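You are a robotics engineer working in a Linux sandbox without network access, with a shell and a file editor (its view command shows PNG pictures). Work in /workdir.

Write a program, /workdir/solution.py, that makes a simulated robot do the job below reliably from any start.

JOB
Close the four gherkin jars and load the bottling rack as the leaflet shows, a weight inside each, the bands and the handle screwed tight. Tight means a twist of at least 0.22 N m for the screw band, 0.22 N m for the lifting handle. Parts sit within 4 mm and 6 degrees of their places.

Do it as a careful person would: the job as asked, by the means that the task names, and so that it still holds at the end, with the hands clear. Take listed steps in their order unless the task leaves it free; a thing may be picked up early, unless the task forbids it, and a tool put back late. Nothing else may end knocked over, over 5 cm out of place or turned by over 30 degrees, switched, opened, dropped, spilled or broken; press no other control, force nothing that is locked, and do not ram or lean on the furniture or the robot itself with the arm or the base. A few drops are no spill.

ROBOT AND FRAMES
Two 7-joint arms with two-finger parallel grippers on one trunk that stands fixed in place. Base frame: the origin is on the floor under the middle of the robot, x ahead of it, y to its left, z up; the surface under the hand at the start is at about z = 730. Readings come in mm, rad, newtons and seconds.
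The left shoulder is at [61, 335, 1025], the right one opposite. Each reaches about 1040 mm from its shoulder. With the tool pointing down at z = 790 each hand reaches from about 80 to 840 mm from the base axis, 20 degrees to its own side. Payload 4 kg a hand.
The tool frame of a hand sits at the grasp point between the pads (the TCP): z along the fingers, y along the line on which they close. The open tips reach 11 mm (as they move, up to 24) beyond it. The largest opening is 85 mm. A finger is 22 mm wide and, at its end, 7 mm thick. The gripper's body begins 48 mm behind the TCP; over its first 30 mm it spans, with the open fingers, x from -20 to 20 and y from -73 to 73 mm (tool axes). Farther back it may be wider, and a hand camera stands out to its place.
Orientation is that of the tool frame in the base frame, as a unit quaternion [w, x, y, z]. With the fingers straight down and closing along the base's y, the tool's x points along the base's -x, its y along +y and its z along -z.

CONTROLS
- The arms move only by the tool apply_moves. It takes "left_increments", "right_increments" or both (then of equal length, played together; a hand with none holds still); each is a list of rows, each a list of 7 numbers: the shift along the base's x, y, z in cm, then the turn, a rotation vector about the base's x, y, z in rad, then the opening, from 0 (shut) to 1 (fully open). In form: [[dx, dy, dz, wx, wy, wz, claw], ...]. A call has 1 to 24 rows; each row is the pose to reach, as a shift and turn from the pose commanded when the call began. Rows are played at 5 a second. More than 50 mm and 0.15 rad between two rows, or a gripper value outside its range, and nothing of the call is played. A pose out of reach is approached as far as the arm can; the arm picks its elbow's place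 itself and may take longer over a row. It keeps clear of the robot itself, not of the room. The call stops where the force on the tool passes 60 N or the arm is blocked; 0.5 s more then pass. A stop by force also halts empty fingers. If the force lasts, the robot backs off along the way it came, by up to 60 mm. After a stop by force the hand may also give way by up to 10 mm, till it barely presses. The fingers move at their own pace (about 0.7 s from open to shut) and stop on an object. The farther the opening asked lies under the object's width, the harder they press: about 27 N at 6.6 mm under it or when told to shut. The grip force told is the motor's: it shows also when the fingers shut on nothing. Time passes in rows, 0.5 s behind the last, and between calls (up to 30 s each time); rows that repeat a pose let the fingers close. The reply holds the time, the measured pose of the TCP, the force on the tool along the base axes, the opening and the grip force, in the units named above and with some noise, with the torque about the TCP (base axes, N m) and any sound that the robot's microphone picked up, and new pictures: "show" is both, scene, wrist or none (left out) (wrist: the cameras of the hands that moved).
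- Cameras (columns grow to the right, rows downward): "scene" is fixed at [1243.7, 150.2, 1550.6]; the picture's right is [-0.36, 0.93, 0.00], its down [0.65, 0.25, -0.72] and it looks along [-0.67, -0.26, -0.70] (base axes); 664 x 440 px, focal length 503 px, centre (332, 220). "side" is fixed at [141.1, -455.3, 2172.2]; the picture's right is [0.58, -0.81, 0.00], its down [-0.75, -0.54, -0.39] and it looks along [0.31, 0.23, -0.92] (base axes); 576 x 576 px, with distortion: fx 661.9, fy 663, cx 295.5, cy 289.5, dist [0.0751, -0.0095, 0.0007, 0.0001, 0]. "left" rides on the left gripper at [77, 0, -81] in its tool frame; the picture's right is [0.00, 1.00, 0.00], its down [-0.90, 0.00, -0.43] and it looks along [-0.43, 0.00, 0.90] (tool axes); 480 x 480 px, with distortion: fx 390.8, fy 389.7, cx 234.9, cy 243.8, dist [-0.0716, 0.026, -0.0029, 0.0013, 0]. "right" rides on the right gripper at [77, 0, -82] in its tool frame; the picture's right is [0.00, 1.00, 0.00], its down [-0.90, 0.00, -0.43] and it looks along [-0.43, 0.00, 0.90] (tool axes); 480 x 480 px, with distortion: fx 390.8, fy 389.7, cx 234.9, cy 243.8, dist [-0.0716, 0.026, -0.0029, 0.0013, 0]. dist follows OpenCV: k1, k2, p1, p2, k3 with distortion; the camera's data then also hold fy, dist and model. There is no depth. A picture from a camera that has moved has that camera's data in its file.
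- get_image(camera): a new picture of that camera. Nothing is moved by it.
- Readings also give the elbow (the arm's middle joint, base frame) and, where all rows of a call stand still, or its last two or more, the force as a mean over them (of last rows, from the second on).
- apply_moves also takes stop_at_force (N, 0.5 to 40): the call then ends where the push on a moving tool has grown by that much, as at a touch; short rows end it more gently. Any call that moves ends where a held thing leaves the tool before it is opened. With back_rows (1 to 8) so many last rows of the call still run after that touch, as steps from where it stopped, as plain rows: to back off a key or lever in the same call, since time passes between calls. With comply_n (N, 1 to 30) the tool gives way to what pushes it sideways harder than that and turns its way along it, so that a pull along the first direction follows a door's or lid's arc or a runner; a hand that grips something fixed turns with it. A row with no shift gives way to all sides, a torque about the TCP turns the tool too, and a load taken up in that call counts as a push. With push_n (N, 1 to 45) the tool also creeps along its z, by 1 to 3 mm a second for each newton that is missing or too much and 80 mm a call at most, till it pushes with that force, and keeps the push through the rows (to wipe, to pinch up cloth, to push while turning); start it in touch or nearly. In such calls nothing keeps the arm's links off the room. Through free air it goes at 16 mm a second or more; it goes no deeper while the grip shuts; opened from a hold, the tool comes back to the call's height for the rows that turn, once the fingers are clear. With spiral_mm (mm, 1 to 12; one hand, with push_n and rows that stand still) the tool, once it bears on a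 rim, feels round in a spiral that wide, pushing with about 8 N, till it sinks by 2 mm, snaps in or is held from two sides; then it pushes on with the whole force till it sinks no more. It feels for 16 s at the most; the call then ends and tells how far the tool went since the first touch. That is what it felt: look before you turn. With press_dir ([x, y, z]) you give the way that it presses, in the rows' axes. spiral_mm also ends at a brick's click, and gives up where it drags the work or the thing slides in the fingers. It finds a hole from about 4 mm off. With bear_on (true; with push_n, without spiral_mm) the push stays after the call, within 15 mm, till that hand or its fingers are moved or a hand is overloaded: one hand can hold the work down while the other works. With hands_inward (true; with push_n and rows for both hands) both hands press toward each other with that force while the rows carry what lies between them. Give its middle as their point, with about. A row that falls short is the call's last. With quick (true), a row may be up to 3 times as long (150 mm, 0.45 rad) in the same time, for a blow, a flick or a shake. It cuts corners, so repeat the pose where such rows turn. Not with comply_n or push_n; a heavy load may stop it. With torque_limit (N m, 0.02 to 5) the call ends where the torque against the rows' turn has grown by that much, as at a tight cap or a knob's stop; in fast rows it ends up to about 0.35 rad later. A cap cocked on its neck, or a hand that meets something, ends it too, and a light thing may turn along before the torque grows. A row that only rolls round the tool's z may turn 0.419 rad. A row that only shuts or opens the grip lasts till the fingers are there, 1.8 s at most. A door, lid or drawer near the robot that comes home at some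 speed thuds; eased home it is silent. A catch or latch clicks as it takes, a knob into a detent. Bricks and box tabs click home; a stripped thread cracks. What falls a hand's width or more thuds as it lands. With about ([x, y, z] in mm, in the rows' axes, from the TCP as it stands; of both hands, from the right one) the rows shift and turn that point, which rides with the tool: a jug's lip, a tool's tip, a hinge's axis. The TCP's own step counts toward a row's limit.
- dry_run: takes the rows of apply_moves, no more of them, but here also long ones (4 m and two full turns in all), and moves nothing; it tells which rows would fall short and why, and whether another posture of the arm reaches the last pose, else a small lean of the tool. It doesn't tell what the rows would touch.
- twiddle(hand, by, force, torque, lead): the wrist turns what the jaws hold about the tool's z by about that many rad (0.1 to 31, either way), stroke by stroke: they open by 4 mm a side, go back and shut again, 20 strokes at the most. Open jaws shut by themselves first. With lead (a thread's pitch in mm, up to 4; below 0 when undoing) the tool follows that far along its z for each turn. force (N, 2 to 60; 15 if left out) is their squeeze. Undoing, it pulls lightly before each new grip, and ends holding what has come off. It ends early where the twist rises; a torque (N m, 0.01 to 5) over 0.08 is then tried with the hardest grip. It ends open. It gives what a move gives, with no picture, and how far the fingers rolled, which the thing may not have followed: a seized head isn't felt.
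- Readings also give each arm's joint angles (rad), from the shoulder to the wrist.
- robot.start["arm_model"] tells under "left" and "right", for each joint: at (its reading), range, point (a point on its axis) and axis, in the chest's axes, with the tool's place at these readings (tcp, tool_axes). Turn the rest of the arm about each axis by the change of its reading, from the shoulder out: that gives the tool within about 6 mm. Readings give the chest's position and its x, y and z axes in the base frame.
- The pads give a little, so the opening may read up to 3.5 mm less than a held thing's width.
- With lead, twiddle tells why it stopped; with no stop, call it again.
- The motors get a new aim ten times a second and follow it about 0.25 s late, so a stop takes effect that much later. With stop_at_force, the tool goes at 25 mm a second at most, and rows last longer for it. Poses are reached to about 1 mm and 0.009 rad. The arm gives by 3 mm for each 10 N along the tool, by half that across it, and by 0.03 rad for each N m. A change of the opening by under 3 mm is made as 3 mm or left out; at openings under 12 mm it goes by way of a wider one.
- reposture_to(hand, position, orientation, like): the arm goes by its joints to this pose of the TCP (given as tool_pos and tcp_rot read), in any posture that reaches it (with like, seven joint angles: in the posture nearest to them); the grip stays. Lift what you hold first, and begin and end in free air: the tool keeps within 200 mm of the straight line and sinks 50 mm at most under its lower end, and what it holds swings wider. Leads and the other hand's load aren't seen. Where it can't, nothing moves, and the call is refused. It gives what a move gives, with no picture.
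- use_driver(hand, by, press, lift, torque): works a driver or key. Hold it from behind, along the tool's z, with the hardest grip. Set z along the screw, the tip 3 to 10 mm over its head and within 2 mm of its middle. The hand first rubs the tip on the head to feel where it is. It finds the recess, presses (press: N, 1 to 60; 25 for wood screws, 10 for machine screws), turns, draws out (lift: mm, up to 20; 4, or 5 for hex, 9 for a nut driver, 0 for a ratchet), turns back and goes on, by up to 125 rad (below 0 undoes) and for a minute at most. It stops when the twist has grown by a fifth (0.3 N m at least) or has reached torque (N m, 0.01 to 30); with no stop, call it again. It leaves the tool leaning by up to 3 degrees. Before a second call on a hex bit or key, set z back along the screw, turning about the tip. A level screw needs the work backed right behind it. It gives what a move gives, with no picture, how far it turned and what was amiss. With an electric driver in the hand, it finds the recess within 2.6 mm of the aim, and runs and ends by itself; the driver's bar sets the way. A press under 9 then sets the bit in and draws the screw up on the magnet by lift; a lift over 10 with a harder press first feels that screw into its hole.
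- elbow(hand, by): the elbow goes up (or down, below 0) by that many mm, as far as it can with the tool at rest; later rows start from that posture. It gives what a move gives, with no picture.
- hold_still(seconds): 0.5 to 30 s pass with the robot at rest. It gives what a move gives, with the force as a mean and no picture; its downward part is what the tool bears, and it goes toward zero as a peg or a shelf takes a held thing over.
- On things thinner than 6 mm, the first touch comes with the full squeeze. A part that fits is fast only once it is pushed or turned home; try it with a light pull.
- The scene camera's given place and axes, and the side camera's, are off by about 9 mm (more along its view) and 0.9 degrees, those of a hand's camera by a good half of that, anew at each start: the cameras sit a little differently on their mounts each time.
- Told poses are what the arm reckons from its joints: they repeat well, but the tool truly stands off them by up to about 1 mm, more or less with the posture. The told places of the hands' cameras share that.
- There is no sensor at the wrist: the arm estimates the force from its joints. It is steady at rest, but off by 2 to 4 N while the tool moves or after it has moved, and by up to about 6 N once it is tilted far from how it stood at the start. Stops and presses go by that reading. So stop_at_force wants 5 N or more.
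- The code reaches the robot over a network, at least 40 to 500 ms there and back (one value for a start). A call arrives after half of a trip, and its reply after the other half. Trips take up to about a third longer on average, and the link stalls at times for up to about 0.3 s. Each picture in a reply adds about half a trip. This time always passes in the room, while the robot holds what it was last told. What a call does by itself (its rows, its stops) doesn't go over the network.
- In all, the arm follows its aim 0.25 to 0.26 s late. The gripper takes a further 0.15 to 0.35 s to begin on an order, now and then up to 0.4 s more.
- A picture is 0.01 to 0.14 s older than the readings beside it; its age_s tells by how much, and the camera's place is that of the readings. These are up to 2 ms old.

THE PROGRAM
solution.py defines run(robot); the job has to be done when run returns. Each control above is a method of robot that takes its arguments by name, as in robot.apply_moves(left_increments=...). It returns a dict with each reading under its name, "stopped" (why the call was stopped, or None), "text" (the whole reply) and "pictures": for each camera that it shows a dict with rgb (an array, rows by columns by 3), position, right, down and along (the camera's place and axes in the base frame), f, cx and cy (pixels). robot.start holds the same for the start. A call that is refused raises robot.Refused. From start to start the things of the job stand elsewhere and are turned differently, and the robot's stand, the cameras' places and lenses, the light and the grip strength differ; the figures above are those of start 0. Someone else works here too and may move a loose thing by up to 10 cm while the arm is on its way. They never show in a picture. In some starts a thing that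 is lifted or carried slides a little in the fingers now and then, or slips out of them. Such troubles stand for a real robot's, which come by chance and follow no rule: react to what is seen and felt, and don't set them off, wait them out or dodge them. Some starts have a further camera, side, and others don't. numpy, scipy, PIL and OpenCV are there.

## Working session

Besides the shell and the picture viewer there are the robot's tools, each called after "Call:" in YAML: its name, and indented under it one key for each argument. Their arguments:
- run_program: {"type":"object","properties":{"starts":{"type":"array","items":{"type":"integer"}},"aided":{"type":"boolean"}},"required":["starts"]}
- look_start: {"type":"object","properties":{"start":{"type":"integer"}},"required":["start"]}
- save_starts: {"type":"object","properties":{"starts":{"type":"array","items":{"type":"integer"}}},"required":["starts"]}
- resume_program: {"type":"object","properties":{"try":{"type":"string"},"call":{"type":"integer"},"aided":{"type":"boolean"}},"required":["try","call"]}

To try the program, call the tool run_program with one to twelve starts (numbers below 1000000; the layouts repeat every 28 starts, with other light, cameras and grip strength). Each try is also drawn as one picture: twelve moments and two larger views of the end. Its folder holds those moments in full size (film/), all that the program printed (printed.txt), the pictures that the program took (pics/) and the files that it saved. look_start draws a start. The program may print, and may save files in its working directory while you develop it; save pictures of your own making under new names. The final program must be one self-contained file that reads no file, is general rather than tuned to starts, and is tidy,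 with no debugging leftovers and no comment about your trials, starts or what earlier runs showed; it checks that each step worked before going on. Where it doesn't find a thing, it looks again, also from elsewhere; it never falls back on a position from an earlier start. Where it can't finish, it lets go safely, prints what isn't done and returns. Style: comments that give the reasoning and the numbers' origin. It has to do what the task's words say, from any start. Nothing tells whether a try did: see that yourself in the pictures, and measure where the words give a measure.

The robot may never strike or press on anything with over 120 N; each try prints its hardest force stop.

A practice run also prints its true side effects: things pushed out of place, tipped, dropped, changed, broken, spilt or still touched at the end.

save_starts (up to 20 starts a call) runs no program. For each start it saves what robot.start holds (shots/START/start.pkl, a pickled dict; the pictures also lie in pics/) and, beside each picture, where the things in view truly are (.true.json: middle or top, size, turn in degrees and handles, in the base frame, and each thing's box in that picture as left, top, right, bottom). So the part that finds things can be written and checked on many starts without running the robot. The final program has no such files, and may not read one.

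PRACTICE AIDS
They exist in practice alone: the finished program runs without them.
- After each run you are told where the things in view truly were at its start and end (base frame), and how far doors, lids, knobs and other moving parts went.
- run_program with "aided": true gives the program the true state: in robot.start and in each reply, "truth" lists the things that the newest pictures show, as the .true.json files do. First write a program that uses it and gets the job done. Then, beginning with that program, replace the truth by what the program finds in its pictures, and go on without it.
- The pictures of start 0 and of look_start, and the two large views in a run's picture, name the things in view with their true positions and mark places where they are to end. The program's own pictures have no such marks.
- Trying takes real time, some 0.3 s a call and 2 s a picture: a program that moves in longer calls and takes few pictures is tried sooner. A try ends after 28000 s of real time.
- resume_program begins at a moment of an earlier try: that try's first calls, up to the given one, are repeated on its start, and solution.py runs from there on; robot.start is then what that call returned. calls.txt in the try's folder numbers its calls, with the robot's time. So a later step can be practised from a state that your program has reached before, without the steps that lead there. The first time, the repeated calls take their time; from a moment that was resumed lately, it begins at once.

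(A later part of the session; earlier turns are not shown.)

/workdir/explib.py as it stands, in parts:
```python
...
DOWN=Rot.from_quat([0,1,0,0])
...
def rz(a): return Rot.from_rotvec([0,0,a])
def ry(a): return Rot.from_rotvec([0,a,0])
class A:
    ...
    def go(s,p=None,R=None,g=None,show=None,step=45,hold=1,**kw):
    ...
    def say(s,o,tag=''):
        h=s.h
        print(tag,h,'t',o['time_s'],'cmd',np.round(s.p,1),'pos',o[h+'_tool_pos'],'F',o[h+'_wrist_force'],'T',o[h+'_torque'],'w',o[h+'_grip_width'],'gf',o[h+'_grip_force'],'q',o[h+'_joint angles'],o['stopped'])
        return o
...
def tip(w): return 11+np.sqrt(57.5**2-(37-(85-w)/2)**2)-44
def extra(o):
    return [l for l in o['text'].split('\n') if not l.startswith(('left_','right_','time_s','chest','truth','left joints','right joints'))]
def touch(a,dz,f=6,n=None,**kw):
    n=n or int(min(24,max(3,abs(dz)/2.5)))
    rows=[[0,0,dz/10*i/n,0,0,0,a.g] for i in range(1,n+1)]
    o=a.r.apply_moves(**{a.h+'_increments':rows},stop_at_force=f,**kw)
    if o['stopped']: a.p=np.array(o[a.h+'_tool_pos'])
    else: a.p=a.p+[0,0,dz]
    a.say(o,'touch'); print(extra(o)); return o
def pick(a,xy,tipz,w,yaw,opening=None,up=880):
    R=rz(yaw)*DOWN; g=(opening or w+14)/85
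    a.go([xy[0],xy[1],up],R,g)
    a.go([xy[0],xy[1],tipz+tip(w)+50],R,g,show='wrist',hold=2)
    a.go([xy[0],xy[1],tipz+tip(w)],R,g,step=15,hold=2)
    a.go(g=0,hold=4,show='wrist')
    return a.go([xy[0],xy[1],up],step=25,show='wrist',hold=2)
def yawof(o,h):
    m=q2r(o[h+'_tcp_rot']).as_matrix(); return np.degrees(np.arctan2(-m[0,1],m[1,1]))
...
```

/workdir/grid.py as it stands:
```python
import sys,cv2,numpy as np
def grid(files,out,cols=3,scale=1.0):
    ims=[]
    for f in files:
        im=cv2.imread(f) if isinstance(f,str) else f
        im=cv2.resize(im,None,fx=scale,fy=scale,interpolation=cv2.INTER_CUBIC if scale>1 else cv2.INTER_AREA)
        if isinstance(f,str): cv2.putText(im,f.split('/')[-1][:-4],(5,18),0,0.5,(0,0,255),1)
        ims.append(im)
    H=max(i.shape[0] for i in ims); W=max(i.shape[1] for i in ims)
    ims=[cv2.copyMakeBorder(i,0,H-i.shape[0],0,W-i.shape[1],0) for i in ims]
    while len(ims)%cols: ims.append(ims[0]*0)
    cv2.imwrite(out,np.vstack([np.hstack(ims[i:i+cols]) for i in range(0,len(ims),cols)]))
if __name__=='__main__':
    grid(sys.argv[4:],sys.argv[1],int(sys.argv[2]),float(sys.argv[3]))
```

View /workdir/pics/g.png

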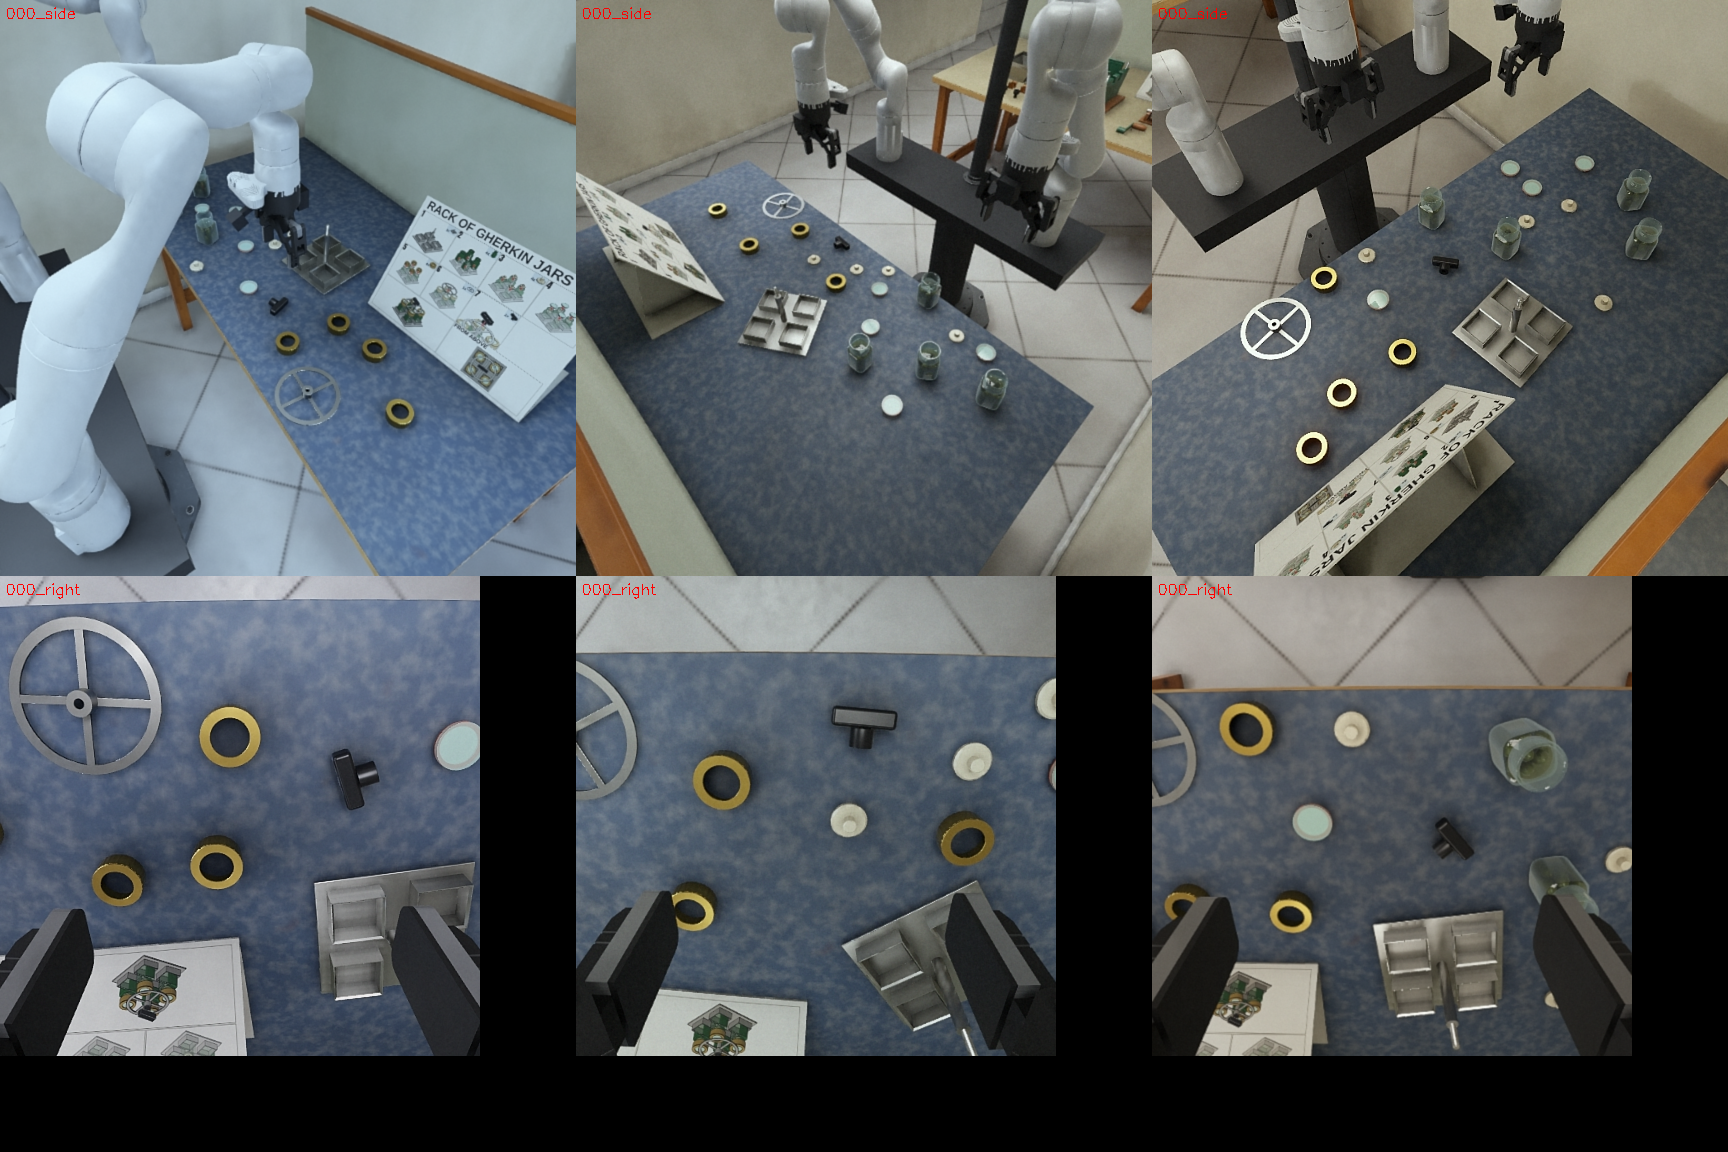

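```bash
cd /workdir; cat explib.py > solution.py; cat >> solution.py <<'EOF'
import time
def run(robot):
    t0=time.time(); print('wall',t0)
    rack=[t for t in robot.start['truth'] if t['name']=='bottling rack'][0]
    c=np.array(rack['centre'][:2]); h='left' if c[1]>0 else 'right'
    S=np.array([61,335 if h=='left' else -335]); az=np.arctan2(*(c-S)[::-1])
    a=A(robot,h); yaw=az+np.pi if h=='left' else az-np.pi
    for k in (1,2,3): a.go(None,rz(yaw*k/3)*DOWN,hold=0)
    R=rz(yaw)*ry(0.44)*DOWN
    a.go([c[0],c[1],930],R,0.5,show='wrist',hold=2)
    a.go([c[0],c[1],815],step=20,hold=2)
    a.go(g=0,hold=4)
    o=robot.hold_still(seconds=1); a.say(o)
    a.go([c[0],c[1],827],step=4,hold=2,show='both')
    o=robot.hold_still(seconds=1); a.say(o)
    d=np.array([-70,0]) if c[1]>0 else np.array([-58,-12])
    a.go([c[0]+d[0],c[1]+d[1],827],rz(0.6 if c[1]>0 else 0)*R,step=15,hold=2,show='both')
    touch(a,-20,8)
    a.go(g=0.5,hold=3)
    a.go(a.p+[0,0,130],step=30,show='both')
    robot.hold_still(seconds=30)
    print('wall',time.time(),time.time()-t0)
EOF
```

```text
(no output)
```

Call:
run_program:
  starts: [4,1,32,29]
  aided: true

```text
start 4: the program ran to its end; ended at 64 s after 14 calls; force stops 0; side effects: none; picture: runs/010_start4/film.png
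truly, at the start (base frame, mm): bottling rack middle [766.0, 14.0, 799.0], turned -172.0 degrees; square gherkin jar middle [736.0, 260.0, 775.0], turned 27.0 degrees; pickle weight middle [687.0, 161.0, 740.0], turned -95.0 degrees; glass lid middle [608.0, 197.0, 736.0], turned 12.0 degrees; square gherkin jar middle [618.0, 536.0, 775.0], turned -123.0 degrees; pickle weight middle [759.0, 173.0, 740.0], turned 57.0 degrees; glass lid middle [577.0, 442.0, 736.0], turned 170.0 degrees; square gherkin jar middle [531.0, 295.0, 775.0], turned -65.0 degrees; pickle weight middle [452.0, 197.0, 740.0], turned 179.0 degrees; glass lid middle [664.0, 370.0, 736.0], turned 44.0 degrees; square gherkin jar middle [489.0, 470.0, 775.0], turned 132.0 degrees; pickle weight middle [882.0, 339.0, 740.0], turned 136.0 degrees; glass lid middle [534.0, 40.0, 736.0], turned -60.0 degrees; hold-down ring middle [491.0, -312.0, 739.0], turned 86.0 degrees; screw band middle [523.0, -178.0, 741.0], turned -55.0 degrees; screw band middle [659.0, -194.0, 741.0], turned -67.0 degrees
truly, at the end (base frame, mm): bottling rack middle [699.0, 15.0, 799.0], turned -147.0 degrees; square gherkin jar middle [736.0, 260.0, 775.0], turned 27.0 degrees; pickle weight middle [687.0, 161.0, 740.0], turned -95.0 degrees; glass lid middle [608.0, 197.0, 736.0], turned 12.0 degrees; square gherkin jar middle [618.0, 536.0, 775.0], turned -123.0 degrees; pickle weight middle [759.0, 173.0, 740.0], turned 57.0 degrees; glass lid middle [577.0, 442.0, 736.0], turned 170.0 degrees; square gherkin jar middle [531.0, 295.0, 775.0], turned -65.0 degrees; pickle weight middle [452.0, 197.0, 740.0], turned 179.0 degrees; glass lid middle [664.0, 370.0, 736.0], turned 44.0 degrees; square gherkin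 jar middle [489.0, 470.0, 775.0], turned 132.0 degrees; pickle weight middle [882.0, 339.0, 740.0], turned 136.0 degrees; glass lid middle [534.0, 40.0, 736.0], turned -60.0 degrees; hold-down ring middle [491.0, -312.0, 739.0], turned 86.0 degrees; screw band middle [523.0, -178.0, 741.0], turned -55.0 degrees; screw band middle [659.0, -194.0, 741.0], turned -67.0 degrees
58, 1.311, 1.791] None
 left t 4.5 cmd [ 455.   297.2 1024. ] pos [454.8, 297.3, 1023.8] F [-0.1, 1.4, 1.0] T [-0.2, -0.09, -0.04] w 85.3 gf 0.0 q [-0.499, 0.332, -0.78, 1.637, 0.241, 1.276, 1.007] None
 left t 6.9 cmd [ 455.   297.2 1024. ] pos [455.2, 296.9, 1024.0] F [-1.0, 0.5, -0.3] T [-0.1, -0.14, -0.05] w 85.3 gf 0.0 q [-0.358, 0.286, -0.571, 1.646, 0.159, 1.253, 0.182] None
 left t 10.2 cmd [766.  14. 930.] pos [766.7, 13.7, 930.2] F [-0.8, -0.8, -0.1] T [0.08, -0.05, -0.01] w 42.4 gf 0.1 q [0.265, 0.96, -0.426, 0.86, 0.442, 0.942, -0.202] None
 left t 13.2 cmd [766.  14. 815.] pos [765.7, 14.2, 815.0] F [-0.9, 0.1, 0.2] T [0.0, -0.08, -0.03] w 42.4 gf 0.1 q [0.264, 1.073, -0.387, 1.004, 0.51, 0.696, -0.281] None
 left t 15.7 cmd [766.  14. 815.] pos [765.8, 14.1, 815.3] F [-0.8, 0.1, 0.5] T [0.05, -0.1, -0.06] w 15.5 gf 22.6 q [0.262, 1.073, -0.387, 1.004, 0.51, 0.698, -0.279] None
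 left t 17.7 cmd [766.  14. 815.] pos [765.7, 14.1, 815.3] F [-0.8, 0.4, 0.5] T [-0.12, -0.06, -0.18] w 15.5 gf 22.6 q [0.262, 1.073, -0.387, 1.004, 0.51, 0.698, -0.279] None
 left t 19.8 cmd [766.  14. 827.] pos [764.3, 15.0, 814.9] F [-1.5, 0.9, -10.1] T [0.08, 0.06, -0.09] w 15.5 gf 22.7 q [0.262, 1.075, -0.391, 0.993, 0.504, 0.719, -0.272] None
 left t 22.1 cmd [766.  14. 827.] pos [764.3, 15.0, 815.0] F [-1.8, 1.7, -9.7] T [0.11, 0.07, -0.16] w 15.5 gf 23.0 q [0.262, 1.075, -0.393, 0.991, 0.504, 0.721, -0.272] None
 left t 24.6 cmd [696.  14. 827.] pos [695.1, 14.5, 816.0] F [-1.0, 0.0, -14.2] T [-0.01, -0.09, 0.06] w 16.0 gf 23.3 q [0.579, 0.96, -0.014, 1.18, 0.468, 0.735, -1.063] None
touch left t 27.6 cmd [696.3  14.5 816.2] pos [696.3, 14.5, 816.2] F [-4.6, 2.0, -0.9] T [0.02, -0.04, 0.01] w 16.0 gf 23.0 q [0.571, 0.962, -0.035, 1.18, 0.497, 0.735, -1.084] stopped in row 8 (left hand): the force on the tool changed by as much as was asked; the commanded pose now lies on the row's line, as far along as the tool got
["stopped in row 8 (left hand): the force on the tool changed by as much as was asked; the commanded pose now lies on the row's line, as far along as the tool got"]
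 left t 30.4 cmd [696.3  14.5 816.2] pos [696.3, 14.5, 816.2] F [-0.4, -0.3, -0.8] T [0.08, -0.17, 0.05] w 42.8 gf 0.1 q [0.569, 0.962, -0.037, 1.18, 0.497, 0.735, -1.082] None
 left t 32.6 cmd [696.3  14.5 946.2] pos [695.9, 14.0, 945.9] F [1.6, -1.5, 0.4] T [0.25, 0.22, 0.06] w 42.8 gf 0.1 q [0.55, 0.822, -0.084, 1.026, 0.429, 1.011, -0.946] None
wall 1798740831.036649 49.40390610694885

start 1: the program ran to its end; ended at 59 s after 14 calls; force stops 0; side effects: none; picture: runs/010_start1/film.png
truly, at the start (base frame, mm): bottling rack middle [799.0, -82.0, 799.0], turned 97.0 degrees; square gherkin jar middle [468.0, -21.0, 775.0], turned 106.0 degrees; pickle weight middle [451.0, -199.0, 740.0], turned -166.0 degrees; glass lid middle [480.0, 225.0, 736.0], turned -142.0 degrees; square gherkin jar middle [641.0, 50.0, 775.0], turned 97.0 degrees; pickle weight middle [621.0, 141.0, 740.0], turned -26.0 degrees; glass lid middle [560.0, -250.0, 736.0], turned 50.0 degrees; square gherkin jar middle [841.0, 273.0, 775.0], turned -144.0 degrees; pickle weight middle [655.0, 250.0, 740.0], turned -27.0 degrees; glass lid middle [560.0, 221.0, 736.0], turned 78.0 degrees; square gherkin jar middle [740.0, 366.0, 775.0], turned 56.0 degrees; pickle weight middle [881.0, 109.0, 740.0], turned 170.0 degrees; glass lid middle [592.0, 374.0, 736.0], turned -39.0 degrees; hold-down ring middle [470.0, -447.0, 739.0], turned -169.0 degrees; screw band middle [693.0, -289.0, 741.0], turned 72.0 degrees; screw band middle [447.0, -308.0, 741.0], turned 74.0 degrees
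truly, at the end (base frame, mm): bottling rack middle [746.0, -92.0, 799.0], turned 97.0 degrees; square gherkin jar middle [468.0, -21.0, 775.0], turned 106.0 degrees; pickle weight middle [451.0, -199.0, 740.0], turned -166.0 degrees; glass lid middle [480.0, 225.0, 736.0], turned -142.0 degrees; square gherkin jar middle [641.0, 50.0, 775.0], turned 97.0 degrees; pickle weight middle [621.0, 141.0, 740.0], turned -26.0 degrees; glass lid middle [560.0, -250.0, 736.0], turned 50.0 degrees; square gherkin jar middle [841.0, 273.0, 775.0], turned -144.0 degrees; pickle weight middle [655.0, 250.0, 740.0], turned -27.0 degrees; glass lid middle [560.0, 221.0, 736.0], turned 78.0 degrees; square gherkin jar middle [740.0, 366.0, 775.0], turned 56.0 degrees; pickle weight middle [881.0, 109.0, 740.0], turned 170.0 degrees; glass lid middle [592.0, 374.0, 736.0], turned -39.0 degrees; hold-down ring middle [470.0, -447.0, 739.0], turned -169.0 degrees; screw band middle [693.0, -289.0, 741.0], turned 72.0 degrees; screw band middle [447.0, -308.0, 741.0], turned 74.0 degrees
1.625] None
 right t 4.0 cmd [ 429.1 -165.1 1081.9] pos [429.5, -165.1, 1081.9] F [2.4, 0.9, 0.1] T [-0.29, 0.51, -0.13] w 85.2 gf 0.0 q [0.079, 0.257, -0.452, 1.473, 0.115, 1.44, 0.731] None
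 right t 6.0 cmd [ 429.1 -165.1 1081.9] pos [429.0, -165.1, 1081.9] F [2.1, -1.8, 0.0] T [0.18, 0.34, -0.11] w 85.2 gf 0.1 q [0.192, 0.237, -0.298, 1.482, 0.075, 1.431, -0.164] None
 right t 8.9 cmd [799. -82. 930.] pos [799.8, -81.8, 930.7] F [1.8, -1.2, 1.8] T [0.15, 0.55, 0.09] w 42.3 gf 0.0 q [0.253, 0.953, -0.197, 0.82, 0.204, 0.942, -0.089] None
 right t 11.2 cmd [799. -82. 815.] pos [798.8, -81.6, 814.7] F [0.4, -1.2, 1.0] T [0.06, 0.23, 0.09] w 42.3 gf 0.0 q [0.244, 1.066, -0.199, 0.967, 0.26, 0.689, -0.14] None
 right t 13.3 cmd [799. -82. 815.] pos [798.9, -81.4, 815.1] F [0.1, 0.5, 1.5] T [-0.01, 0.33, 0.08] w 15.6 gf 20.4 q [0.243, 1.066, -0.199, 0.965, 0.258, 0.691, -0.138] None
 right t 14.9 cmd [799. -82. 815.] pos [798.9, -81.4, 815.1] F [-0.1, 1.1, 1.5] T [0.02, 0.35, 0.05] w 15.6 gf 20.3 q [0.243, 1.066, -0.199, 0.965, 0.258, 0.691, -0.138] None
 right t 16.4 cmd [799. -82. 827.] pos [797.0, -83.2, 815.1] F [-0.1, -1.4, -8.2] T [-0.05, 0.47, -0.15] w 15.6 gf 20.8 q [0.243, 1.066, -0.201, 0.956, 0.257, 0.712, -0.134] None
 right t 18.1 cmd [799. -82. 827.] pos [797.0, -83.2, 815.1] F [-0.4, -2.2, -7.5] T [-0.05, 0.5, -0.18] w 15.6 gf 20.6 q [0.243, 1.066, -0.201, 0.955, 0.257, 0.714, -0.134] None
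 right t 20.8 cmd [741. -94. 827.] pos [739.7, -93.9, 821.9] F [3.3, -0.4, -9.6] T [-0.03, 0.91, 0.04] w 15.6 gf 20.9 q [0.243, 0.925, -0.18, 1.253, 0.264, 0.56, -0.188] None
touch right t 22.9 cmd [742.1 -93.  823.3] pos [742.1, -93.0, 823.3] F [0.8, -1.1, -6.8] T [-0.04, 0.71, 0.02] w 15.6 gf 20.2 q [0.246, 0.922, -0.175, 1.26, 0.265, 0.541, -0.19] stopped in row 7 (right hand): the force on the tool changed by as much as was asked; the commanded pose now lies on the row's line, as far along as the tool got
["stopped in row 7 (right hand): the force on the tool changed by as much as was asked; the commanded pose now lies on the row's line, as far along as the tool got"]
 right t 26.1 cmd [742.1 -93.  823.3] pos [740.0, -94.0, 816.4] F [2.3, -1.7, 3.0] T [0.3, 0.65, 0.15] w 42.3 gf 0.0 q [0.248, 0.927, -0.169, 1.279, 0.267, 0.515, -0.195] None
 right t 27.9 cmd [742.1 -93.  953.3] pos [740.8, -93.9, 946.5] F [2.8, -0.2, 1.9] T [-0.01, 0.47, 0.03] w 42.3 gf 0.0 q [0.229, 0.778, -0.216, 1.131, 0.222, 0.81, -0.14] None
wall 1798740824.9548311 43.21466016769409

start 32: the program ran to its end; ended at 60 s after 14 calls; force stops 0; side effects: none; picture: runs/010_start32/film.png
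truly, at the start (base frame, mm): bottling rack middle [766.0, 14.0, 799.0], turned -172.0 degrees; square gherkin jar middle [736.0, 260.0, 775.0], turned 27.0 degrees; pickle weight middle [687.0, 161.0, 740.0], turned -95.0 degrees; glass lid middle [608.0, 197.0, 736.0], turned 12.0 degrees; square gherkin jar middle [618.0, 536.0, 775.0], turned -123.0 degrees; pickle weight middle [759.0, 173.0, 740.0], turned 57.0 degrees; glass lid middle [577.0, 442.0, 736.0], turned 170.0 degrees; square gherkin jar middle [531.0, 295.0, 775.0], turned -65.0 degrees; pickle weight middle [452.0, 197.0, 740.0], turned 179.0 degrees; glass lid middle [664.0, 370.0, 736.0], turned 44.0 degrees; square gherkin jar middle [489.0, 470.0, 775.0], turned 132.0 degrees; pickle weight middle [882.0, 339.0, 740.0], turned 136.0 degrees; glass lid middle [534.0, 40.0, 736.0], turned -60.0 degrees; hold-down ring middle [491.0, -312.0, 739.0], turned 86.0 degrees; screw band middle [523.0, -178.0, 741.0], turned -55.0 degrees; screw band middle [659.0, -194.0, 741.0], turned -67.0 degrees
truly, at the end (base frame, mm): bottling rack middle [725.0, -55.0, 799.0], turned -139.0 degrees; square gherkin jar middle [736.0, 260.0, 775.0], turned 27.0 degrees; pickle weight middle [687.0, 161.0, 740.0], turned -95.0 degrees; glass lid middle [608.0, 197.0, 736.0], turned 12.0 degrees; square gherkin jar middle [618.0, 536.0, 775.0], turned -123.0 degrees; pickle weight middle [759.0, 173.0, 740.0], turned 57.0 degrees; glass lid middle [577.0, 442.0, 736.0], turned 170.0 degrees; square gherkin jar middle [531.0, 295.0, 775.0], turned -65.0 degrees; pickle weight middle [452.0, 197.0, 740.0], turned 179.0 degrees; glass lid middle [664.0, 370.0, 736.0], turned 44.0 degrees; square gherkin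 jar middle [489.0, 470.0, 775.0], turned 132.0 degrees; pickle weight middle [882.0, 339.0, 740.0], turned 136.0 degrees; glass lid middle [534.0, 40.0, 736.0], turned -60.0 degrees; hold-down ring middle [491.0, -312.0, 739.0], turned 86.0 degrees; screw band middle [523.0, -178.0, 741.0], turned -55.0 degrees; screw band middle [659.0, -194.0, 741.0], turned -67.0 degrees
44, 0.375, -0.346, 1.587, 0.133, 1.208, 1.909] None
 left t 4.0 cmd [486.6 241.6 995.6] pos [486.7, 241.3, 995.3] F [1.7, 0.3, 0.6] T [-0.01, 0.33, 0.05] w 85.0 gf 0.0 q [0.082, 0.358, -0.166, 1.592, 0.059, 1.199, 1.073] None
 left t 6.0 cmd [486.6 241.6 995.6] pos [486.5, 240.9, 995.8] F [1.9, 1.5, -0.2] T [-0.09, 0.39, -0.01] w 85.0 gf 0.0 q [0.211, 0.349, 0.01, 1.595, -0.003, 1.199, 0.229] None
 left t 8.8 cmd [766.  14. 930.] pos [765.6, 13.7, 930.6] F [0.2, 0.3, -0.1] T [-0.08, -0.08, -0.04] w 42.5 gf 0.1 q [0.424, 0.922, 0.01, 0.869, -0.01, 0.913, 0.01] None
 left t 11.1 cmd [766.  14. 815.] pos [765.6, 14.1, 815.0] F [-0.4, -0.2, -0.1] T [0.15, -0.02, 0.08] w 42.5 gf 0.0 q [0.422, 1.037, 0.007, 1.007, -0.009, 0.66, 0.01] None
 left t 13.3 cmd [766.  14. 815.] pos [765.5, 13.8, 815.0] F [-0.7, -0.6, 0.0] T [-0.01, 0.03, -0.02] w 15.6 gf 33.4 q [0.422, 1.037, 0.005, 1.007, -0.009, 0.66, 0.012] None
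 left t 14.9 cmd [766.  14. 815.] pos [765.5, 13.8, 815.0] F [-0.7, -1.0, 0.0] T [0.07, 0.01, 0.18] w 15.6 gf 32.7 q [0.422, 1.037, 0.005, 1.007, -0.009, 0.66, 0.012] None
 left t 16.6 cmd [766.  14. 827.] pos [764.0, 15.1, 815.4] F [-1.9, 0.7, -9.5] T [0.01, 0.05, 0.0] w 15.6 gf 33.2 q [0.422, 1.038, 0.007, 0.998, -0.009, 0.681, 0.012] None
 left t 18.3 cmd [766.  14. 827.] pos [764.0, 15.1, 815.4] F [-2.2, 1.0, -9.0] T [0.17, 0.03, 0.09] w 15.6 gf 33.0 q [0.422, 1.038, 0.007, 0.997, -0.007, 0.682, 0.012] None
 left t 21.3 cmd [696.  14. 827.] pos [696.0, 14.2, 826.0] F [1.0, 0.4, -13.1] T [-0.14, 0.2, -0.13] w 16.0 gf 32.9 q [0.789, 0.972, 0.431, 1.176, -0.08, 0.717, -0.71] None
touch left t 23.9 cmd [696.5  12.7 815.3] pos [696.5, 12.7, 815.3] F [2.4, -0.5, -7.6] T [-0.25, 0.45, 0.18] w 16.0 gf 32.6 q [0.789, 0.986, 0.428, 1.19, -0.084, 0.684, -0.716] stopped in row 8 (left hand): the force on the tool changed by as much as was asked; the commanded pose now lies on the row's line, as far along as the tool got
["stopped in row 8 (left hand): the force on the tool changed by as much as was asked; the commanded pose now lies on the row's line, as far along as the tool got"]
 left t 27.2 cmd [696.5  12.7 815.3] pos [694.9, 13.5, 808.7] F [0.6, 0.6, 2.2] T [-0.11, 0.27, 0.22] w 42.5 gf 0.1 q [0.791, 0.991, 0.426, 1.203, -0.084, 0.665, -0.717] None
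 left t 29.0 cmd [696.5  12.7 945.3] pos [695.8, 14.5, 938.7] F [1.6, 0.1, 0.4] T [-0.08, 0.2, 0.19] w 42.5 gf 0.1 q [0.78, 0.841, 0.438, 1.059, -0.054, 0.946, -0.681] None
wall 1798740826.923684 45.317931175231934

start 29: the program ran to its end; ended at 57 s after 14 calls; force stops 0; side effects: none; picture: runs/010_start29/film.png
truly, at the start (base frame, mm): bottling rack middle [799.0, -82.0, 799.0], turned 97.0 degrees; square gherkin jar middle [468.0, -21.0, 775.0], turned 106.0 degrees; pickle weight middle [451.0, -199.0, 740.0], turned -166.0 degrees; glass lid middle [480.0, 225.0, 736.0], turned -142.0 degrees; square gherkin jar middle [641.0, 50.0, 775.0], turned 97.0 degrees; pickle weight middle [621.0, 141.0, 740.0], turned -26.0 degrees; glass lid middle [560.0, -250.0, 736.0], turned 50.0 degrees; square gherkin jar middle [841.0, 273.0, 775.0], turned -144.0 degrees; pickle weight middle [655.0, 250.0, 740.0], turned -27.0 degrees; glass lid middle [560.0, 221.0, 736.0], turned 78.0 degrees; square gherkin jar middle [740.0, 366.0, 775.0], turned 56.0 degrees; pickle weight middle [881.0, 109.0, 740.0], turned 170.0 degrees; glass lid middle [592.0, 374.0, 736.0], turned -39.0 degrees; hold-down ring middle [470.0, -447.0, 739.0], turned -169.0 degrees; screw band middle [693.0, -289.0, 741.0], turned 72.0 degrees; screw band middle [447.0, -308.0, 741.0], turned 74.0 degrees
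truly, at the end (base frame, mm): bottling rack middle [743.0, -94.0, 799.0], turned 97.0 degrees; square gherkin jar middle [468.0, -21.0, 775.0], turned 106.0 degrees; pickle weight middle [451.0, -199.0, 740.0], turned -166.0 degrees; glass lid middle [480.0, 225.0, 736.0], turned -142.0 degrees; square gherkin jar middle [641.0, 50.0, 775.0], turned 97.0 degrees; pickle weight middle [621.0, 141.0, 740.0], turned -26.0 degrees; glass lid middle [560.0, -250.0, 736.0], turned 50.0 degrees; square gherkin jar middle [841.0, 273.0, 775.0], turned -144.0 degrees; pickle weight middle [655.0, 250.0, 740.0], turned -27.0 degrees; glass lid middle [560.0, 221.0, 736.0], turned 78.0 degrees; square gherkin jar middle [740.0, 366.0, 775.0], turned 56.0 degrees; pickle weight middle [881.0, 109.0, 740.0], turned 170.0 degrees; glass lid middle [592.0, 374.0, 736.0], turned -39.0 degrees; hold-down ring middle [470.0, -447.0, 739.0], turned -169.0 degrees; screw band middle [693.0, -289.0, 741.0], turned 72.0 degrees; screw band middle [447.0, -308.0, 741.0], turned 74.0 degrees
ight t 4.0 cmd [ 504.2 -201.  1030.6] pos [504.1, -200.8, 1031.0] F [-1.4, 0.6, 1.9] T [-0.12, -0.28, -0.06] w 85.3 gf 0.1 q [-0.044, 0.431, -0.501, 1.412, 0.208, 1.351, 0.803] None
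 right t 6.1 cmd [ 504.2 -201.  1030.6] pos [504.0, -200.4, 1031.3] F [-0.6, -1.0, 0.8] T [0.14, -0.04, 0.01] w 85.3 gf 0.1 q [0.089, 0.403, -0.288, 1.417, 0.112, 1.34, -0.056] None
 right t 8.7 cmd [799. -82. 930.] pos [799.2, -82.3, 930.1] F [-0.6, -1.0, 1.0] T [0.11, 0.0, -0.08] w 43.2 gf 0.0 q [0.248, 0.951, -0.208, 0.829, 0.213, 0.935, -0.094] None
 right t 11.0 cmd [799. -82. 815.] pos [799.2, -82.7, 815.3] F [-2.1, 0.2, 1.2] T [-0.02, -0.18, -0.19] w 43.2 gf 0.1 q [0.239, 1.065, -0.206, 0.97, 0.267, 0.686, -0.143] None
 right t 13.2 cmd [799. -82. 815.] pos [798.2, -80.2, 815.2] F [-3.2, 0.6, 0.7] T [0.32, -0.21, 0.21] w 15.5 gf 42.8 q [0.241, 1.065, -0.208, 0.97, 0.265, 0.686, -0.141] None
 right t 14.8 cmd [799. -82. 815.] pos [798.2, -80.3, 815.2] F [-3.2, 0.4, 1.0] T [0.38, -0.16, 0.2] w 15.5 gf 42.5 q [0.239, 1.065, -0.208, 0.97, 0.265, 0.686, -0.143] None
 right t 16.4 cmd [799. -82. 827.] pos [796.4, -82.7, 815.2] F [-1.0, 1.0, -9.3] T [0.15, -0.22, 0.07] w 15.5 gf 43.1 q [0.239, 1.065, -0.208, 0.965, 0.264, 0.703, -0.14] None
 right t 18.2 cmd [799. -82. 827.] pos [796.4, -82.7, 815.3] F [-4.2, -1.3, -8.0] T [0.0, -0.27, -0.1] w 15.5 gf 42.8 q [0.241, 1.065, -0.206, 0.962, 0.264, 0.707, -0.141] None
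 right t 20.0 cmd [741. -94. 827.] pos [740.1, -94.5, 814.9] F [-1.2, -0.3, -13.7] T [0.21, -0.18, -0.12] w 15.5 gf 42.7 q [0.243, 0.932, -0.178, 1.267, 0.274, 0.532, -0.199] None
touch right t 22.5 cmd [740.9 -94.  814.7] pos [740.9, -94.0, 814.7] F [-5.6, -3.4, -0.1] T [0.39, -0.2, -0.07] w 15.5 gf 42.7 q [0.244, 0.93, -0.173, 1.276, 0.276, 0.515, -0.202] stopped in row 8 (right hand): the force on the tool changed by as much as was asked; the commanded pose now lies on the row's line, as far along as the tool got
["stopped in row 8 (right hand): the force on the tool changed by as much as was asked; the commanded pose now lies on the row's line, as far along as the tool got"]
 right t 24.5 cmd [740.9 -94.  814.7] pos [740.9, -94.0, 814.7] F [-0.7, 0.5, 1.8] T [-0.03, -0.02, -0.09] w 42.5 gf 0.0 q [0.244, 0.93, -0.173, 1.276, 0.276, 0.515, -0.202] None
 right t 26.3 cmd [740.9 -94.  944.7] pos [740.7, -94.2, 944.7] F [-0.7, 0.5, 0.0] T [0.0, -0.1, -0.19] w 42.5 gf 0.0 q [0.227, 0.782, -0.222, 1.131, 0.229, 0.81, -0.147] None
wall 1798740824.2454817 42.3611319065094
```

```bash
cd /workdir; cat explib.py > solution.py; cat >> solution.py <<'EOF'
def run(robot):
    r=A(robot,'right'); l=A(robot,'left')
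    print(l.p,yawof(robot.start,'left'),robot.start['left_joint angles'])
    # ring
    r.go([473,-71,930]); 
    y0=np.radians(-120)
    pick(r,(431,-439),735.5,24,y0,opening=44,up=900)
    R=rz(y0+np.radians(12))*DOWN
    r.go([518,-120,915],R,show='wrist',hold=3)
    r.go([518,-120,900],show='wrist',hold=3)
    o=touch(r,-45,7,n=22,show='wrist')
    if o['right_tool_pos'][2]>880:
        o=robot.apply_moves(right_increments=[[0,0,0,0,0,0,0]]*3,push_n=10,spiral_mm=4,show='wrist'); r.say(o,'spiral'); print(extra(o))
        r.p=np.array(o['right_tool_pos'])
        o=touch(r,-30,8,show='wrist')
    r.go(g=44/85,hold=3)
    r.go(r.p+[0,0,70],show='both',hold=2)
    r.go([480,-380,960])
    # handle: turn it so that its boss points to -y
    b=np.array([0.553,0.833]); c=np.array([570.2,71.2])
    yaw=np.arctan2(b[1],b[0])+np.pi
    y=np.radians(yawof(robot.start,'left'))%(2*np.pi)
    l.go([l.p[0],l.p[1],900])
    l.go([c[0],c[1],900],rz((y+yaw)/2)*DOWN)
    pick(l,c,734,57,yaw,opening=72,up=775)
    l.go([570,90,775],rz(np.pi/2)*DOWN)
    o=touch(l,-30,7)
    l.go(g=72/85,hold=3)
    l.go([570,90,830],show='wrist',hold=2)
    R=rz(np.pi/2)*ry(np.radians(50))*DOWN
    z=R.apply([0,0,1]); t=np.array([570,90,740.])-z*(tip(57)-5)+np.array([0,3,6])
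    print('target',t)
    l.go(t-z*70,R,show='both',hold=2)
    l.go(t,step=15,hold=2,show='both')
    l.go(g=0,hold=4)
    l.go(t+[0,0,90],step=25,show='both',hold=2)
    l.go(None,rz(np.pi)*DOWN)
    R2=rz(1.5*np.pi)*ry(np.radians(-40))*DOWN
    l.go([560,130,830],R2,show='both',hold=2)
    l.go([560,130,785],show='wrist',hold=2)
    o=touch(l,-35,7,show='both')
    l.go(g=75/85,hold=4)
    l.go(l.p-R2.apply([0,0,1])*70,step=20,show='both',hold=2)
    l.go([560,130,840],rz(1.5*np.pi)*DOWN,show='wrist',hold=2)
    l.go([560,130,840],rz(np.pi)*DOWN,show='wrist',hold=2)
EOF
```

```text
(no output)
```

Call:
resume_program:
  try: "runs/009_start0"
  call: 90

```text
start 0: the program ran to its end; ended at 243 s after 35 calls; force stops 0; side effects: none; picture: runs/011_start0/film.png
truly, at the start (base frame, mm): bottling rack middle [519.0, -120.0, 799.0], turned 88.0 degrees; square gherkin jar middle [624.0, 374.0, 775.0], turned 163.0 degrees; pickle weight middle [395.0, 230.0, 740.0], turned -73.0 degrees; glass lid middle [352.0, 307.0, 736.0], turned 178.0 degrees; square gherkin jar middle [724.0, -77.0, 775.0], turned -79.0 degrees; pickle weight middle [362.0, 110.0, 740.0], turned -123.0 degrees; glass lid middle [524.0, 294.0, 736.0], turned -13.0 degrees; square gherkin jar middle [742.0, 59.0, 775.0], turned -74.0 degrees; pickle weight middle [382.0, -16.0, 740.0], turned -157.0 degrees; glass lid middle [438.0, 68.0, 736.0], turned 91.0 degrees; square gherkin jar middle [817.0, 188.0, 775.0], turned 109.0 degrees; pickle weight middle [693.0, 287.0, 740.0], turned -150.0 degrees; glass lid middle [614.0, 252.0, 736.0], turned -89.0 degrees; hold-down ring middle [432.0, -439.0, 739.0], turned 166.0 degrees; screw band middle [372.0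, -103.0, 741.0], turned -4.0 degrees; screw band middle [692.0, -289.0, 741.0], turned 37.0 degrees
truly, at the end (base frame, mm): bottling rack middle [519.0, -120.0, 799.0], turned 88.0 degrees; square gherkin jar middle [473.0, -71.0, 782.0], turned 170.0 degrees; glass lid middle [352.0, 307.0, 736.0], turned 178.0 degrees; square gherkin jar middle [724.0, -77.0, 775.0], turned -79.0 degrees; pickle weight middle [362.0, 110.0, 740.0], turned -123.0 degrees; glass lid middle [524.0, 294.0, 736.0], turned -13.0 degrees; square gherkin jar middle [742.0, 59.0, 775.0], turned -74.0 degrees; pickle weight middle [382.0, -16.0, 740.0], turned -157.0 degrees; glass lid middle [473.0, -72.0, 827.0], turned 83.0 degrees; square gherkin jar middle [817.0, 188.0, 775.0], turned 109.0 degrees; pickle weight middle [693.0, 287.0, 740.0], turned -150.0 degrees; glass lid middle [614.0, 252.0, 736.0], turned -89.0 degrees; hold-down ring middle [519.0, -120.0, 845.0], turned -175.0 degrees; screw band middle [372.0, -103.0, 741.0], turned -4.0 degrees; screw band middle [473.0, -71.0, 824.0], turned -110.0 degrees; screw band middle [702.0, -521.0, 741.0], turned 95.0 degrees
t [570.         104.26056259 755.44873392]
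 left t 216.7 cmd [570.  157.9 800.4] pos [569.7, 157.4, 800.2] F [2.0, -0.3, 2.5] T [0.48, 0.48, -0.36] w 72.0 gf 0.0 q [-0.588, 1.171, -0.827, 1.593, -0.188, 0.688, 1.855] None
 left t 218.7 cmd [570.  104.3 755.4] pos [570.2, 104.5, 755.1] F [1.0, -1.5, 0.9] T [0.45, 0.3, -0.21] w 72.0 gf 0.0 q [-0.483, 1.265, -0.819, 1.59, -0.185, 0.553, 1.852] None
 left t 220.9 cmd [570.  104.3 755.4] pos [570.3, 104.7, 755.4] F [1.0, -1.5, 0.8] T [0.45, 0.3, -0.2] w 60.2 gf 26.6 q [-0.483, 1.265, -0.819, 1.59, -0.185, 0.553, 1.852] None
 left t 222.7 cmd [570.  104.3 845.4] pos [569.7, 104.5, 845.3] F [1.6, -1.3, 0.8] T [0.48, 0.34, -0.31] w 60.2 gf 26.6 q [-0.497, 1.077, -0.848, 1.611, -0.25, 0.661, 1.772] None
 left t 226.2 cmd [570.  104.3 845.4] pos [569.5, 105.1, 845.4] F [-1.8, 0.8, -0.6] T [-0.13, -0.26, -0.12] w 60.2 gf 26.5 q [0.59, 0.784, 0.319, 1.382, -0.262, 1.019, -0.223] None
 left t 229.7 cmd [560. 130. 830.] pos [560.4, 130.6, 830.0] F [0.6, -1.1, 0.2] T [0.43, 0.25, -0.16] w 60.2 gf 27.0 q [0.171, 0.824, 0.279, 1.667, -1.103, 1.075, -0.785] None
 left t 231.0 cmd [560. 130. 785.] pos [559.9, 130.6, 784.7] F [1.3, -2.4, 1.3] T [0.62, 0.31, -0.23] w 60.2 gf 26.7 q [0.152, 0.909, 0.246, 1.674, -1.155, 1.018, -0.696] None
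touch left t 233.1 cmd [560.1 130.7 772.9] pos [560.1, 130.7, 772.9] F [1.2, -0.1, 2.2] T [0.39, 0.29, -0.21] w 60.2 gf 26.2 q [0.145, 0.934, 0.236, 1.672, -1.168, 1.004, -0.675] stopped in row 8 (left hand): the force on the tool changed by as much as was asked; the commanded pose now lies on the row's line, as far along as the tool got
["stopped in row 8 (left hand): the force on the tool changed by as much as was asked; the commanded pose now lies on the row's line, as far along as the tool got"]
 left t 235.4 cmd [560.1 130.7 772.9] pos [560.2, 130.6, 773.0] F [1.4, -0.3, 1.6] T [0.4, 0.28, -0.21] w 74.9 gf 0.0 q [0.145, 0.934, 0.236, 1.67, -1.168, 1.004, -0.675] None
 left t 237.1 cmd [560.1 175.7 826.5] pos [559.6, 175.5, 826.0] F [1.4, -1.7, 0.5] T [0.48, 0.31, -0.29] w 74.9 gf 0.1 q [0.086, 0.834, 0.284, 1.663, -1.063, 1.115, -0.731] None
 left t 239.2 cmd [560. 130. 840.] pos [559.7, 129.6, 839.7] F [-0.4, -0.8, -0.2] T [0.1, -0.09, -0.06] w 74.9 gf 0.1 q [0.745, 0.813, 0.656, 1.471, -0.538, 1.045, -1.541] None
 left t 242.6 cmd [560. 130. 840.] pos [560.0, 129.2, 839.7] F [-0.7, -0.9, 0.2] T [0.08, -0.15, -0.01] w 74.9 gf 0.0 q [0.527, 0.747, 0.258, 1.47, -0.218, 0.951, -0.213] None
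```

```bash
cd /workdir; cut -c1-250 runs/011_start0/printed.txt | head -34; python3 grid.py pics/g.png 5 0.7 $(ls runs/011_start0/pics/*_left.png runs/011_start0/pics/*_right.png | sort | tail -22)
```

```text
[449.4 300.  999.8] 90.08126860643296 [0.016, 0.248, -0.08, 1.728, 0.028, 1.168, 1.464]
 right t 166.1 cmd [473. -71. 930.] pos [472.9, -70.9, 930.1] F [0.0, 0.2, 0.4] T [-0.06, -0.06, -0.23] w 63.4 gf 0.0 q [-0.091, 0.916, -1.319, 1.515, 0.892, 1.405, 0.454] None
 right t 168.8 cmd [ 431. -439.  900.] pos [430.4, -438.9, 899.9] F [0.0, 1.2, 0.8] T [-0.18, 0.01, 0.03] w 44.2 gf 0.1 q [-1.105, 0.838, -1.391, 1.895, 0.887, 1.23, 0.447] None
 right t 170.4 cmd [ 431.  -439.   809.6] pos [430.7, -438.6, 809.3] F [0.1, 0.0, 2.6] T [-0.05, -0.04, -0.09] w 44.2 gf 0.0 q [-1.019, 0.962, -1.215, 2.0, 1.086, 1.054, 0.309] None
 right t 172.2 cmd [ 431.  -439.   759.6] pos [431.0, -439.1, 759.3] F [-0.1, 0.6, 0.8] T [-0.24, 0.02, -0.04] w 44.2 gf 0.1 q [-0.969, 1.035, -1.101, 2.03, 1.21, 0.963, 0.23] None
 right t 174.4 cmd [ 431.  -439.   759.6] pos [431.0, -439.3, 759.3] F [-0.2, 0.5, 1.0] T [-0.25, -0.11, -0.02] w 22.1 gf 26.8 q [-0.969, 1.033, -1.101, 2.03, 1.21, 0.962, 0.23] None
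 right t 176.6 cmd [ 431. -439.  900.] pos [431.2, -438.4, 899.9] F [-1.6, 0.5, -0.5] T [-0.02, -0.36, -0.15] w 22.1 gf 26.5 q [-1.101, 0.833, -1.386, 1.895, 0.883, 1.225, 0.449] None
 right t 179.4 cmd [ 518. -120.  915.] pos [518.2, -119.6, 914.2] F [-0.7, 1.3, -0.3] T [-0.25, -0.34, -0.13] w 22.1 gf 26.8 q [-0.171, 0.913, -1.211, 1.471, 0.857, 1.356, 0.157] None
 right t 180.8 cmd [ 518. -120.  900.] pos [517.7, -120.0, 899.8] F [0.2, 1.9, 0.1] T [-0.22, -0.06, -0.17] w 22.1 gf 26.8 q [-0.169, 0.927, -1.194, 1.496, 0.871, 1.323, 0.145] None
touch right t 185.2 cmd [ 518.2 -119.9  865.8] pos [518.2, -119.9, 865.8] F [-2.2, 0.5, 3.2] T [-0.12, -0.36, -0.07] w 22.1 gf 26.7 q [-0.162, 0.974, -1.168, 1.538, 0.922, 1.264, 0.11] stopped in row 19 (right hand): the force on the tool changed by 
["stopped in row 19 (right hand): the force on the tool changed by as much as was asked; the commanded pose now lies on the row's line, as far along as the tool got"]
 right t 187.2 cmd [ 518.2 -119.9  865.8] pos [518.2, -119.9, 865.7] F [-2.2, 0.5, 3.2] T [-0.11, -0.35, -0.07] w 43.5 gf 0.1 q [-0.162, 0.974, -1.168, 1.538, 0.922, 1.264, 0.11] None
 right t 188.6 cmd [ 518.2 -119.9  935.8] pos [517.7, -119.9, 935.7] F [-0.4, 0.3, 0.0] T [-0.33, -0.07, -0.01] w 43.5 gf 0.0 q [-0.173, 0.887, -1.23, 1.44, 0.834, 1.4, 0.175] None
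 right t 190.6 cmd [ 480. -380.  960.] pos [479.4, -380.3, 959.4] F [-0.5, 0.8, 2.0] T [-0.22, -0.23, 0.02] w 43.5 gf 0.1 q [-0.904, 0.813, -1.44, 1.682, 0.819, 1.401, 0.595] None
 left t 192.0 cmd [449.4 300.  900. ] pos [449.1, 300.2, 899.9] F [-1.1, -0.2, -0.6] T [0.02, -0.09, -0.07] w 56.3 gf 0.1 q [0.017, 0.379, -0.082, 1.911, 0.049, 0.855, 1.445] None
 left t 194.8 cmd [570.2  71.2 900. ] pos [570.0, 70.7, 900.2] F [-1.0, 0.1, 0.0] T [0.07, -0.13, -0.04] w 56.0 gf 0.0 q [0.572, 0.744, 0.199, 1.243, -0.145, 1.171, -0.075] None
 left t 197.5 cmd [570.2  71.2 775. ] pos [570.3, 71.1, 774.8] F [-2.1, -0.4, 1.0] T [0.02, -0.37, -0.09] w 72.3 gf 0.0 q [0.721, 0.942, 0.482, 1.367, -0.476, 0.953, -1.119] None
 left t 198.7 cmd [570.2  71.2 803.7] pos [569.9, 70.9, 804.2] F [-2.0, 0.9, -0.8] T [-0.15, -0.13, -0.05] w 72.0 gf 0.0 q [0.728, 0.895, 0.494, 1.36, -0.456, 1.0, -1.131] None
 left t 200.5 cmd [570.2  71.2 753.7] pos [569.7, 71.2, 753.1] F [-1.5, 0.1, -0.8] T [0.14, -0.14, -0.03] w 72.0 gf 0.0 q [0.712, 0.97, 0.461, 1.382, -0.487, 0.902, -1.108] None
 left t 202.5 cmd [570.2  71.2 753.7] pos [569.8, 71.2, 753.4] F [-1.5, -0.2, -0.9] T [0.14, -0.15, -0.04] w 60.2 gf 26.5 q [0.712, 0.97, 0.461, 1.382, -0.487, 0.902, -1.108] None
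 left t 203.7 cmd [570.2  71.2 775. ] pos [570.0, 71.7, 775.5] F [-0.2, -0.5, 0.0] T [0.03, 0.0, 0.04] w 60.2 gf 26.9 q [0.717, 0.935, 0.473, 1.375, -0.471, 0.942, -1.119] None
 left t 208.3 cmd [570.  90. 775.] pos [569.3, 90.1, 775.0] F [-0.2, -0.3, 0.4] T [-0.08, -0.02, -0.09] w 60.2 gf 27.1 q [0.353, 0.897, -0.159, 1.396, 0.168, 0.862, 1.005] None
touch left t 211.1 cmd [569.9  89.7 753.7] pos [569.9, 89.7, 753.7] F [-0.2, -0.5, 0.8] T [-0.02, 0.0, 0.07] w 60.2 gf 26.3 q [0.354, 0.932, -0.155, 1.403, 0.175, 0.82, 0.998] stopped in row 12 (left hand): the force on the tool changed by as much as
["stopped in row 12 (left hand): the force on the tool changed by as much as was asked; the commanded pose now lies on the row's line, as far along as the tool got"]
 left t 212.9 cmd [569.9  89.7 753.7] pos [569.9, 89.7, 753.7] F [-0.1, -0.5, 0.5] T [-0.01, -0.02, 0.07] w 72.0 gf 0.0 q [0.354, 0.932, -0.155, 1.403, 0.175, 0.82, 0.998] None
 left t 214.3 cmd [570.  90. 830.] pos [570.1, 90.0, 830.1] F [-1.0, -0.3, 1.0] T [0.16, -0.12, -0.1] w 72.0 gf 0.1 q [0.342, 0.817, -0.18, 1.358, 0.161, 0.979, 1.011] None
target [570.         104.26056259 755.44873392]
 left t 216.7 cmd [570.  157.9 800.4] pos [569.7, 157.4, 800.2] F [2.0, -0.3, 2.5] T [0.48, 0.48, -0.36] w 72.0 gf 0.0 q [-0.588, 1.171, -0.827, 1.593, -0.188, 0.688, 1.855] None
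 left t 218.7 cmd [570.  104.3 755.4] pos [570.2, 104.5, 755.1] F [1.0, -1.5, 0.9] T [0.45, 0.3, -0.21] w 72.0 gf 0.0 q [-0.483, 1.265, -0.819, 1.59, -0.185, 0.553, 1.852] None
 left t 220.9 cmd [570.  104.3 755.4] pos [570.3, 104.7, 755.4] F [1.0, -1.5, 0.8] T [0.45, 0.3, -0.2] w 60.2 gf 26.6 q [-0.483, 1.265, -0.819, 1.59, -0.185, 0.553, 1.852] None
 left t 222.7 cmd [570.  104.3 845.4] pos [569.7, 104.5, 845.3] F [1.6, -1.3, 0.8] T [0.48, 0.34, -0.31] w 60.2 gf 26.6 q [-0.497, 1.077, -0.848, 1.611, -0.25, 0.661, 1.772] None
 left t 226.2 cmd [570.  104.3 845.4] pos [569.5, 105.1, 845.4] F [-1.8, 0.8, -0.6] T [-0.13, -0.26, -0.12] w 60.2 gf 26.5 q [0.59, 0.784, 0.319, 1.382, -0.262, 1.019, -0.223] None
 left t 229.7 cmd [560. 130. 830.] pos [560.4, 130.6, 830.0] F [0.6, -1.1, 0.2] T [0.43, 0.25, -0.16] w 60.2 gf 27.0 q [0.171, 0.824, 0.279, 1.667, -1.103, 1.075, -0.785] None
 left t 231.0 cmd [560. 130. 785.] pos [559.9, 130.6, 784.7] F [1.3, -2.4, 1.3] T [0.62, 0.31, -0.23] w 60.2 gf 26.7 q [0.152, 0.909, 0.246, 1.674, -1.155, 1.018, -0.696] None
```

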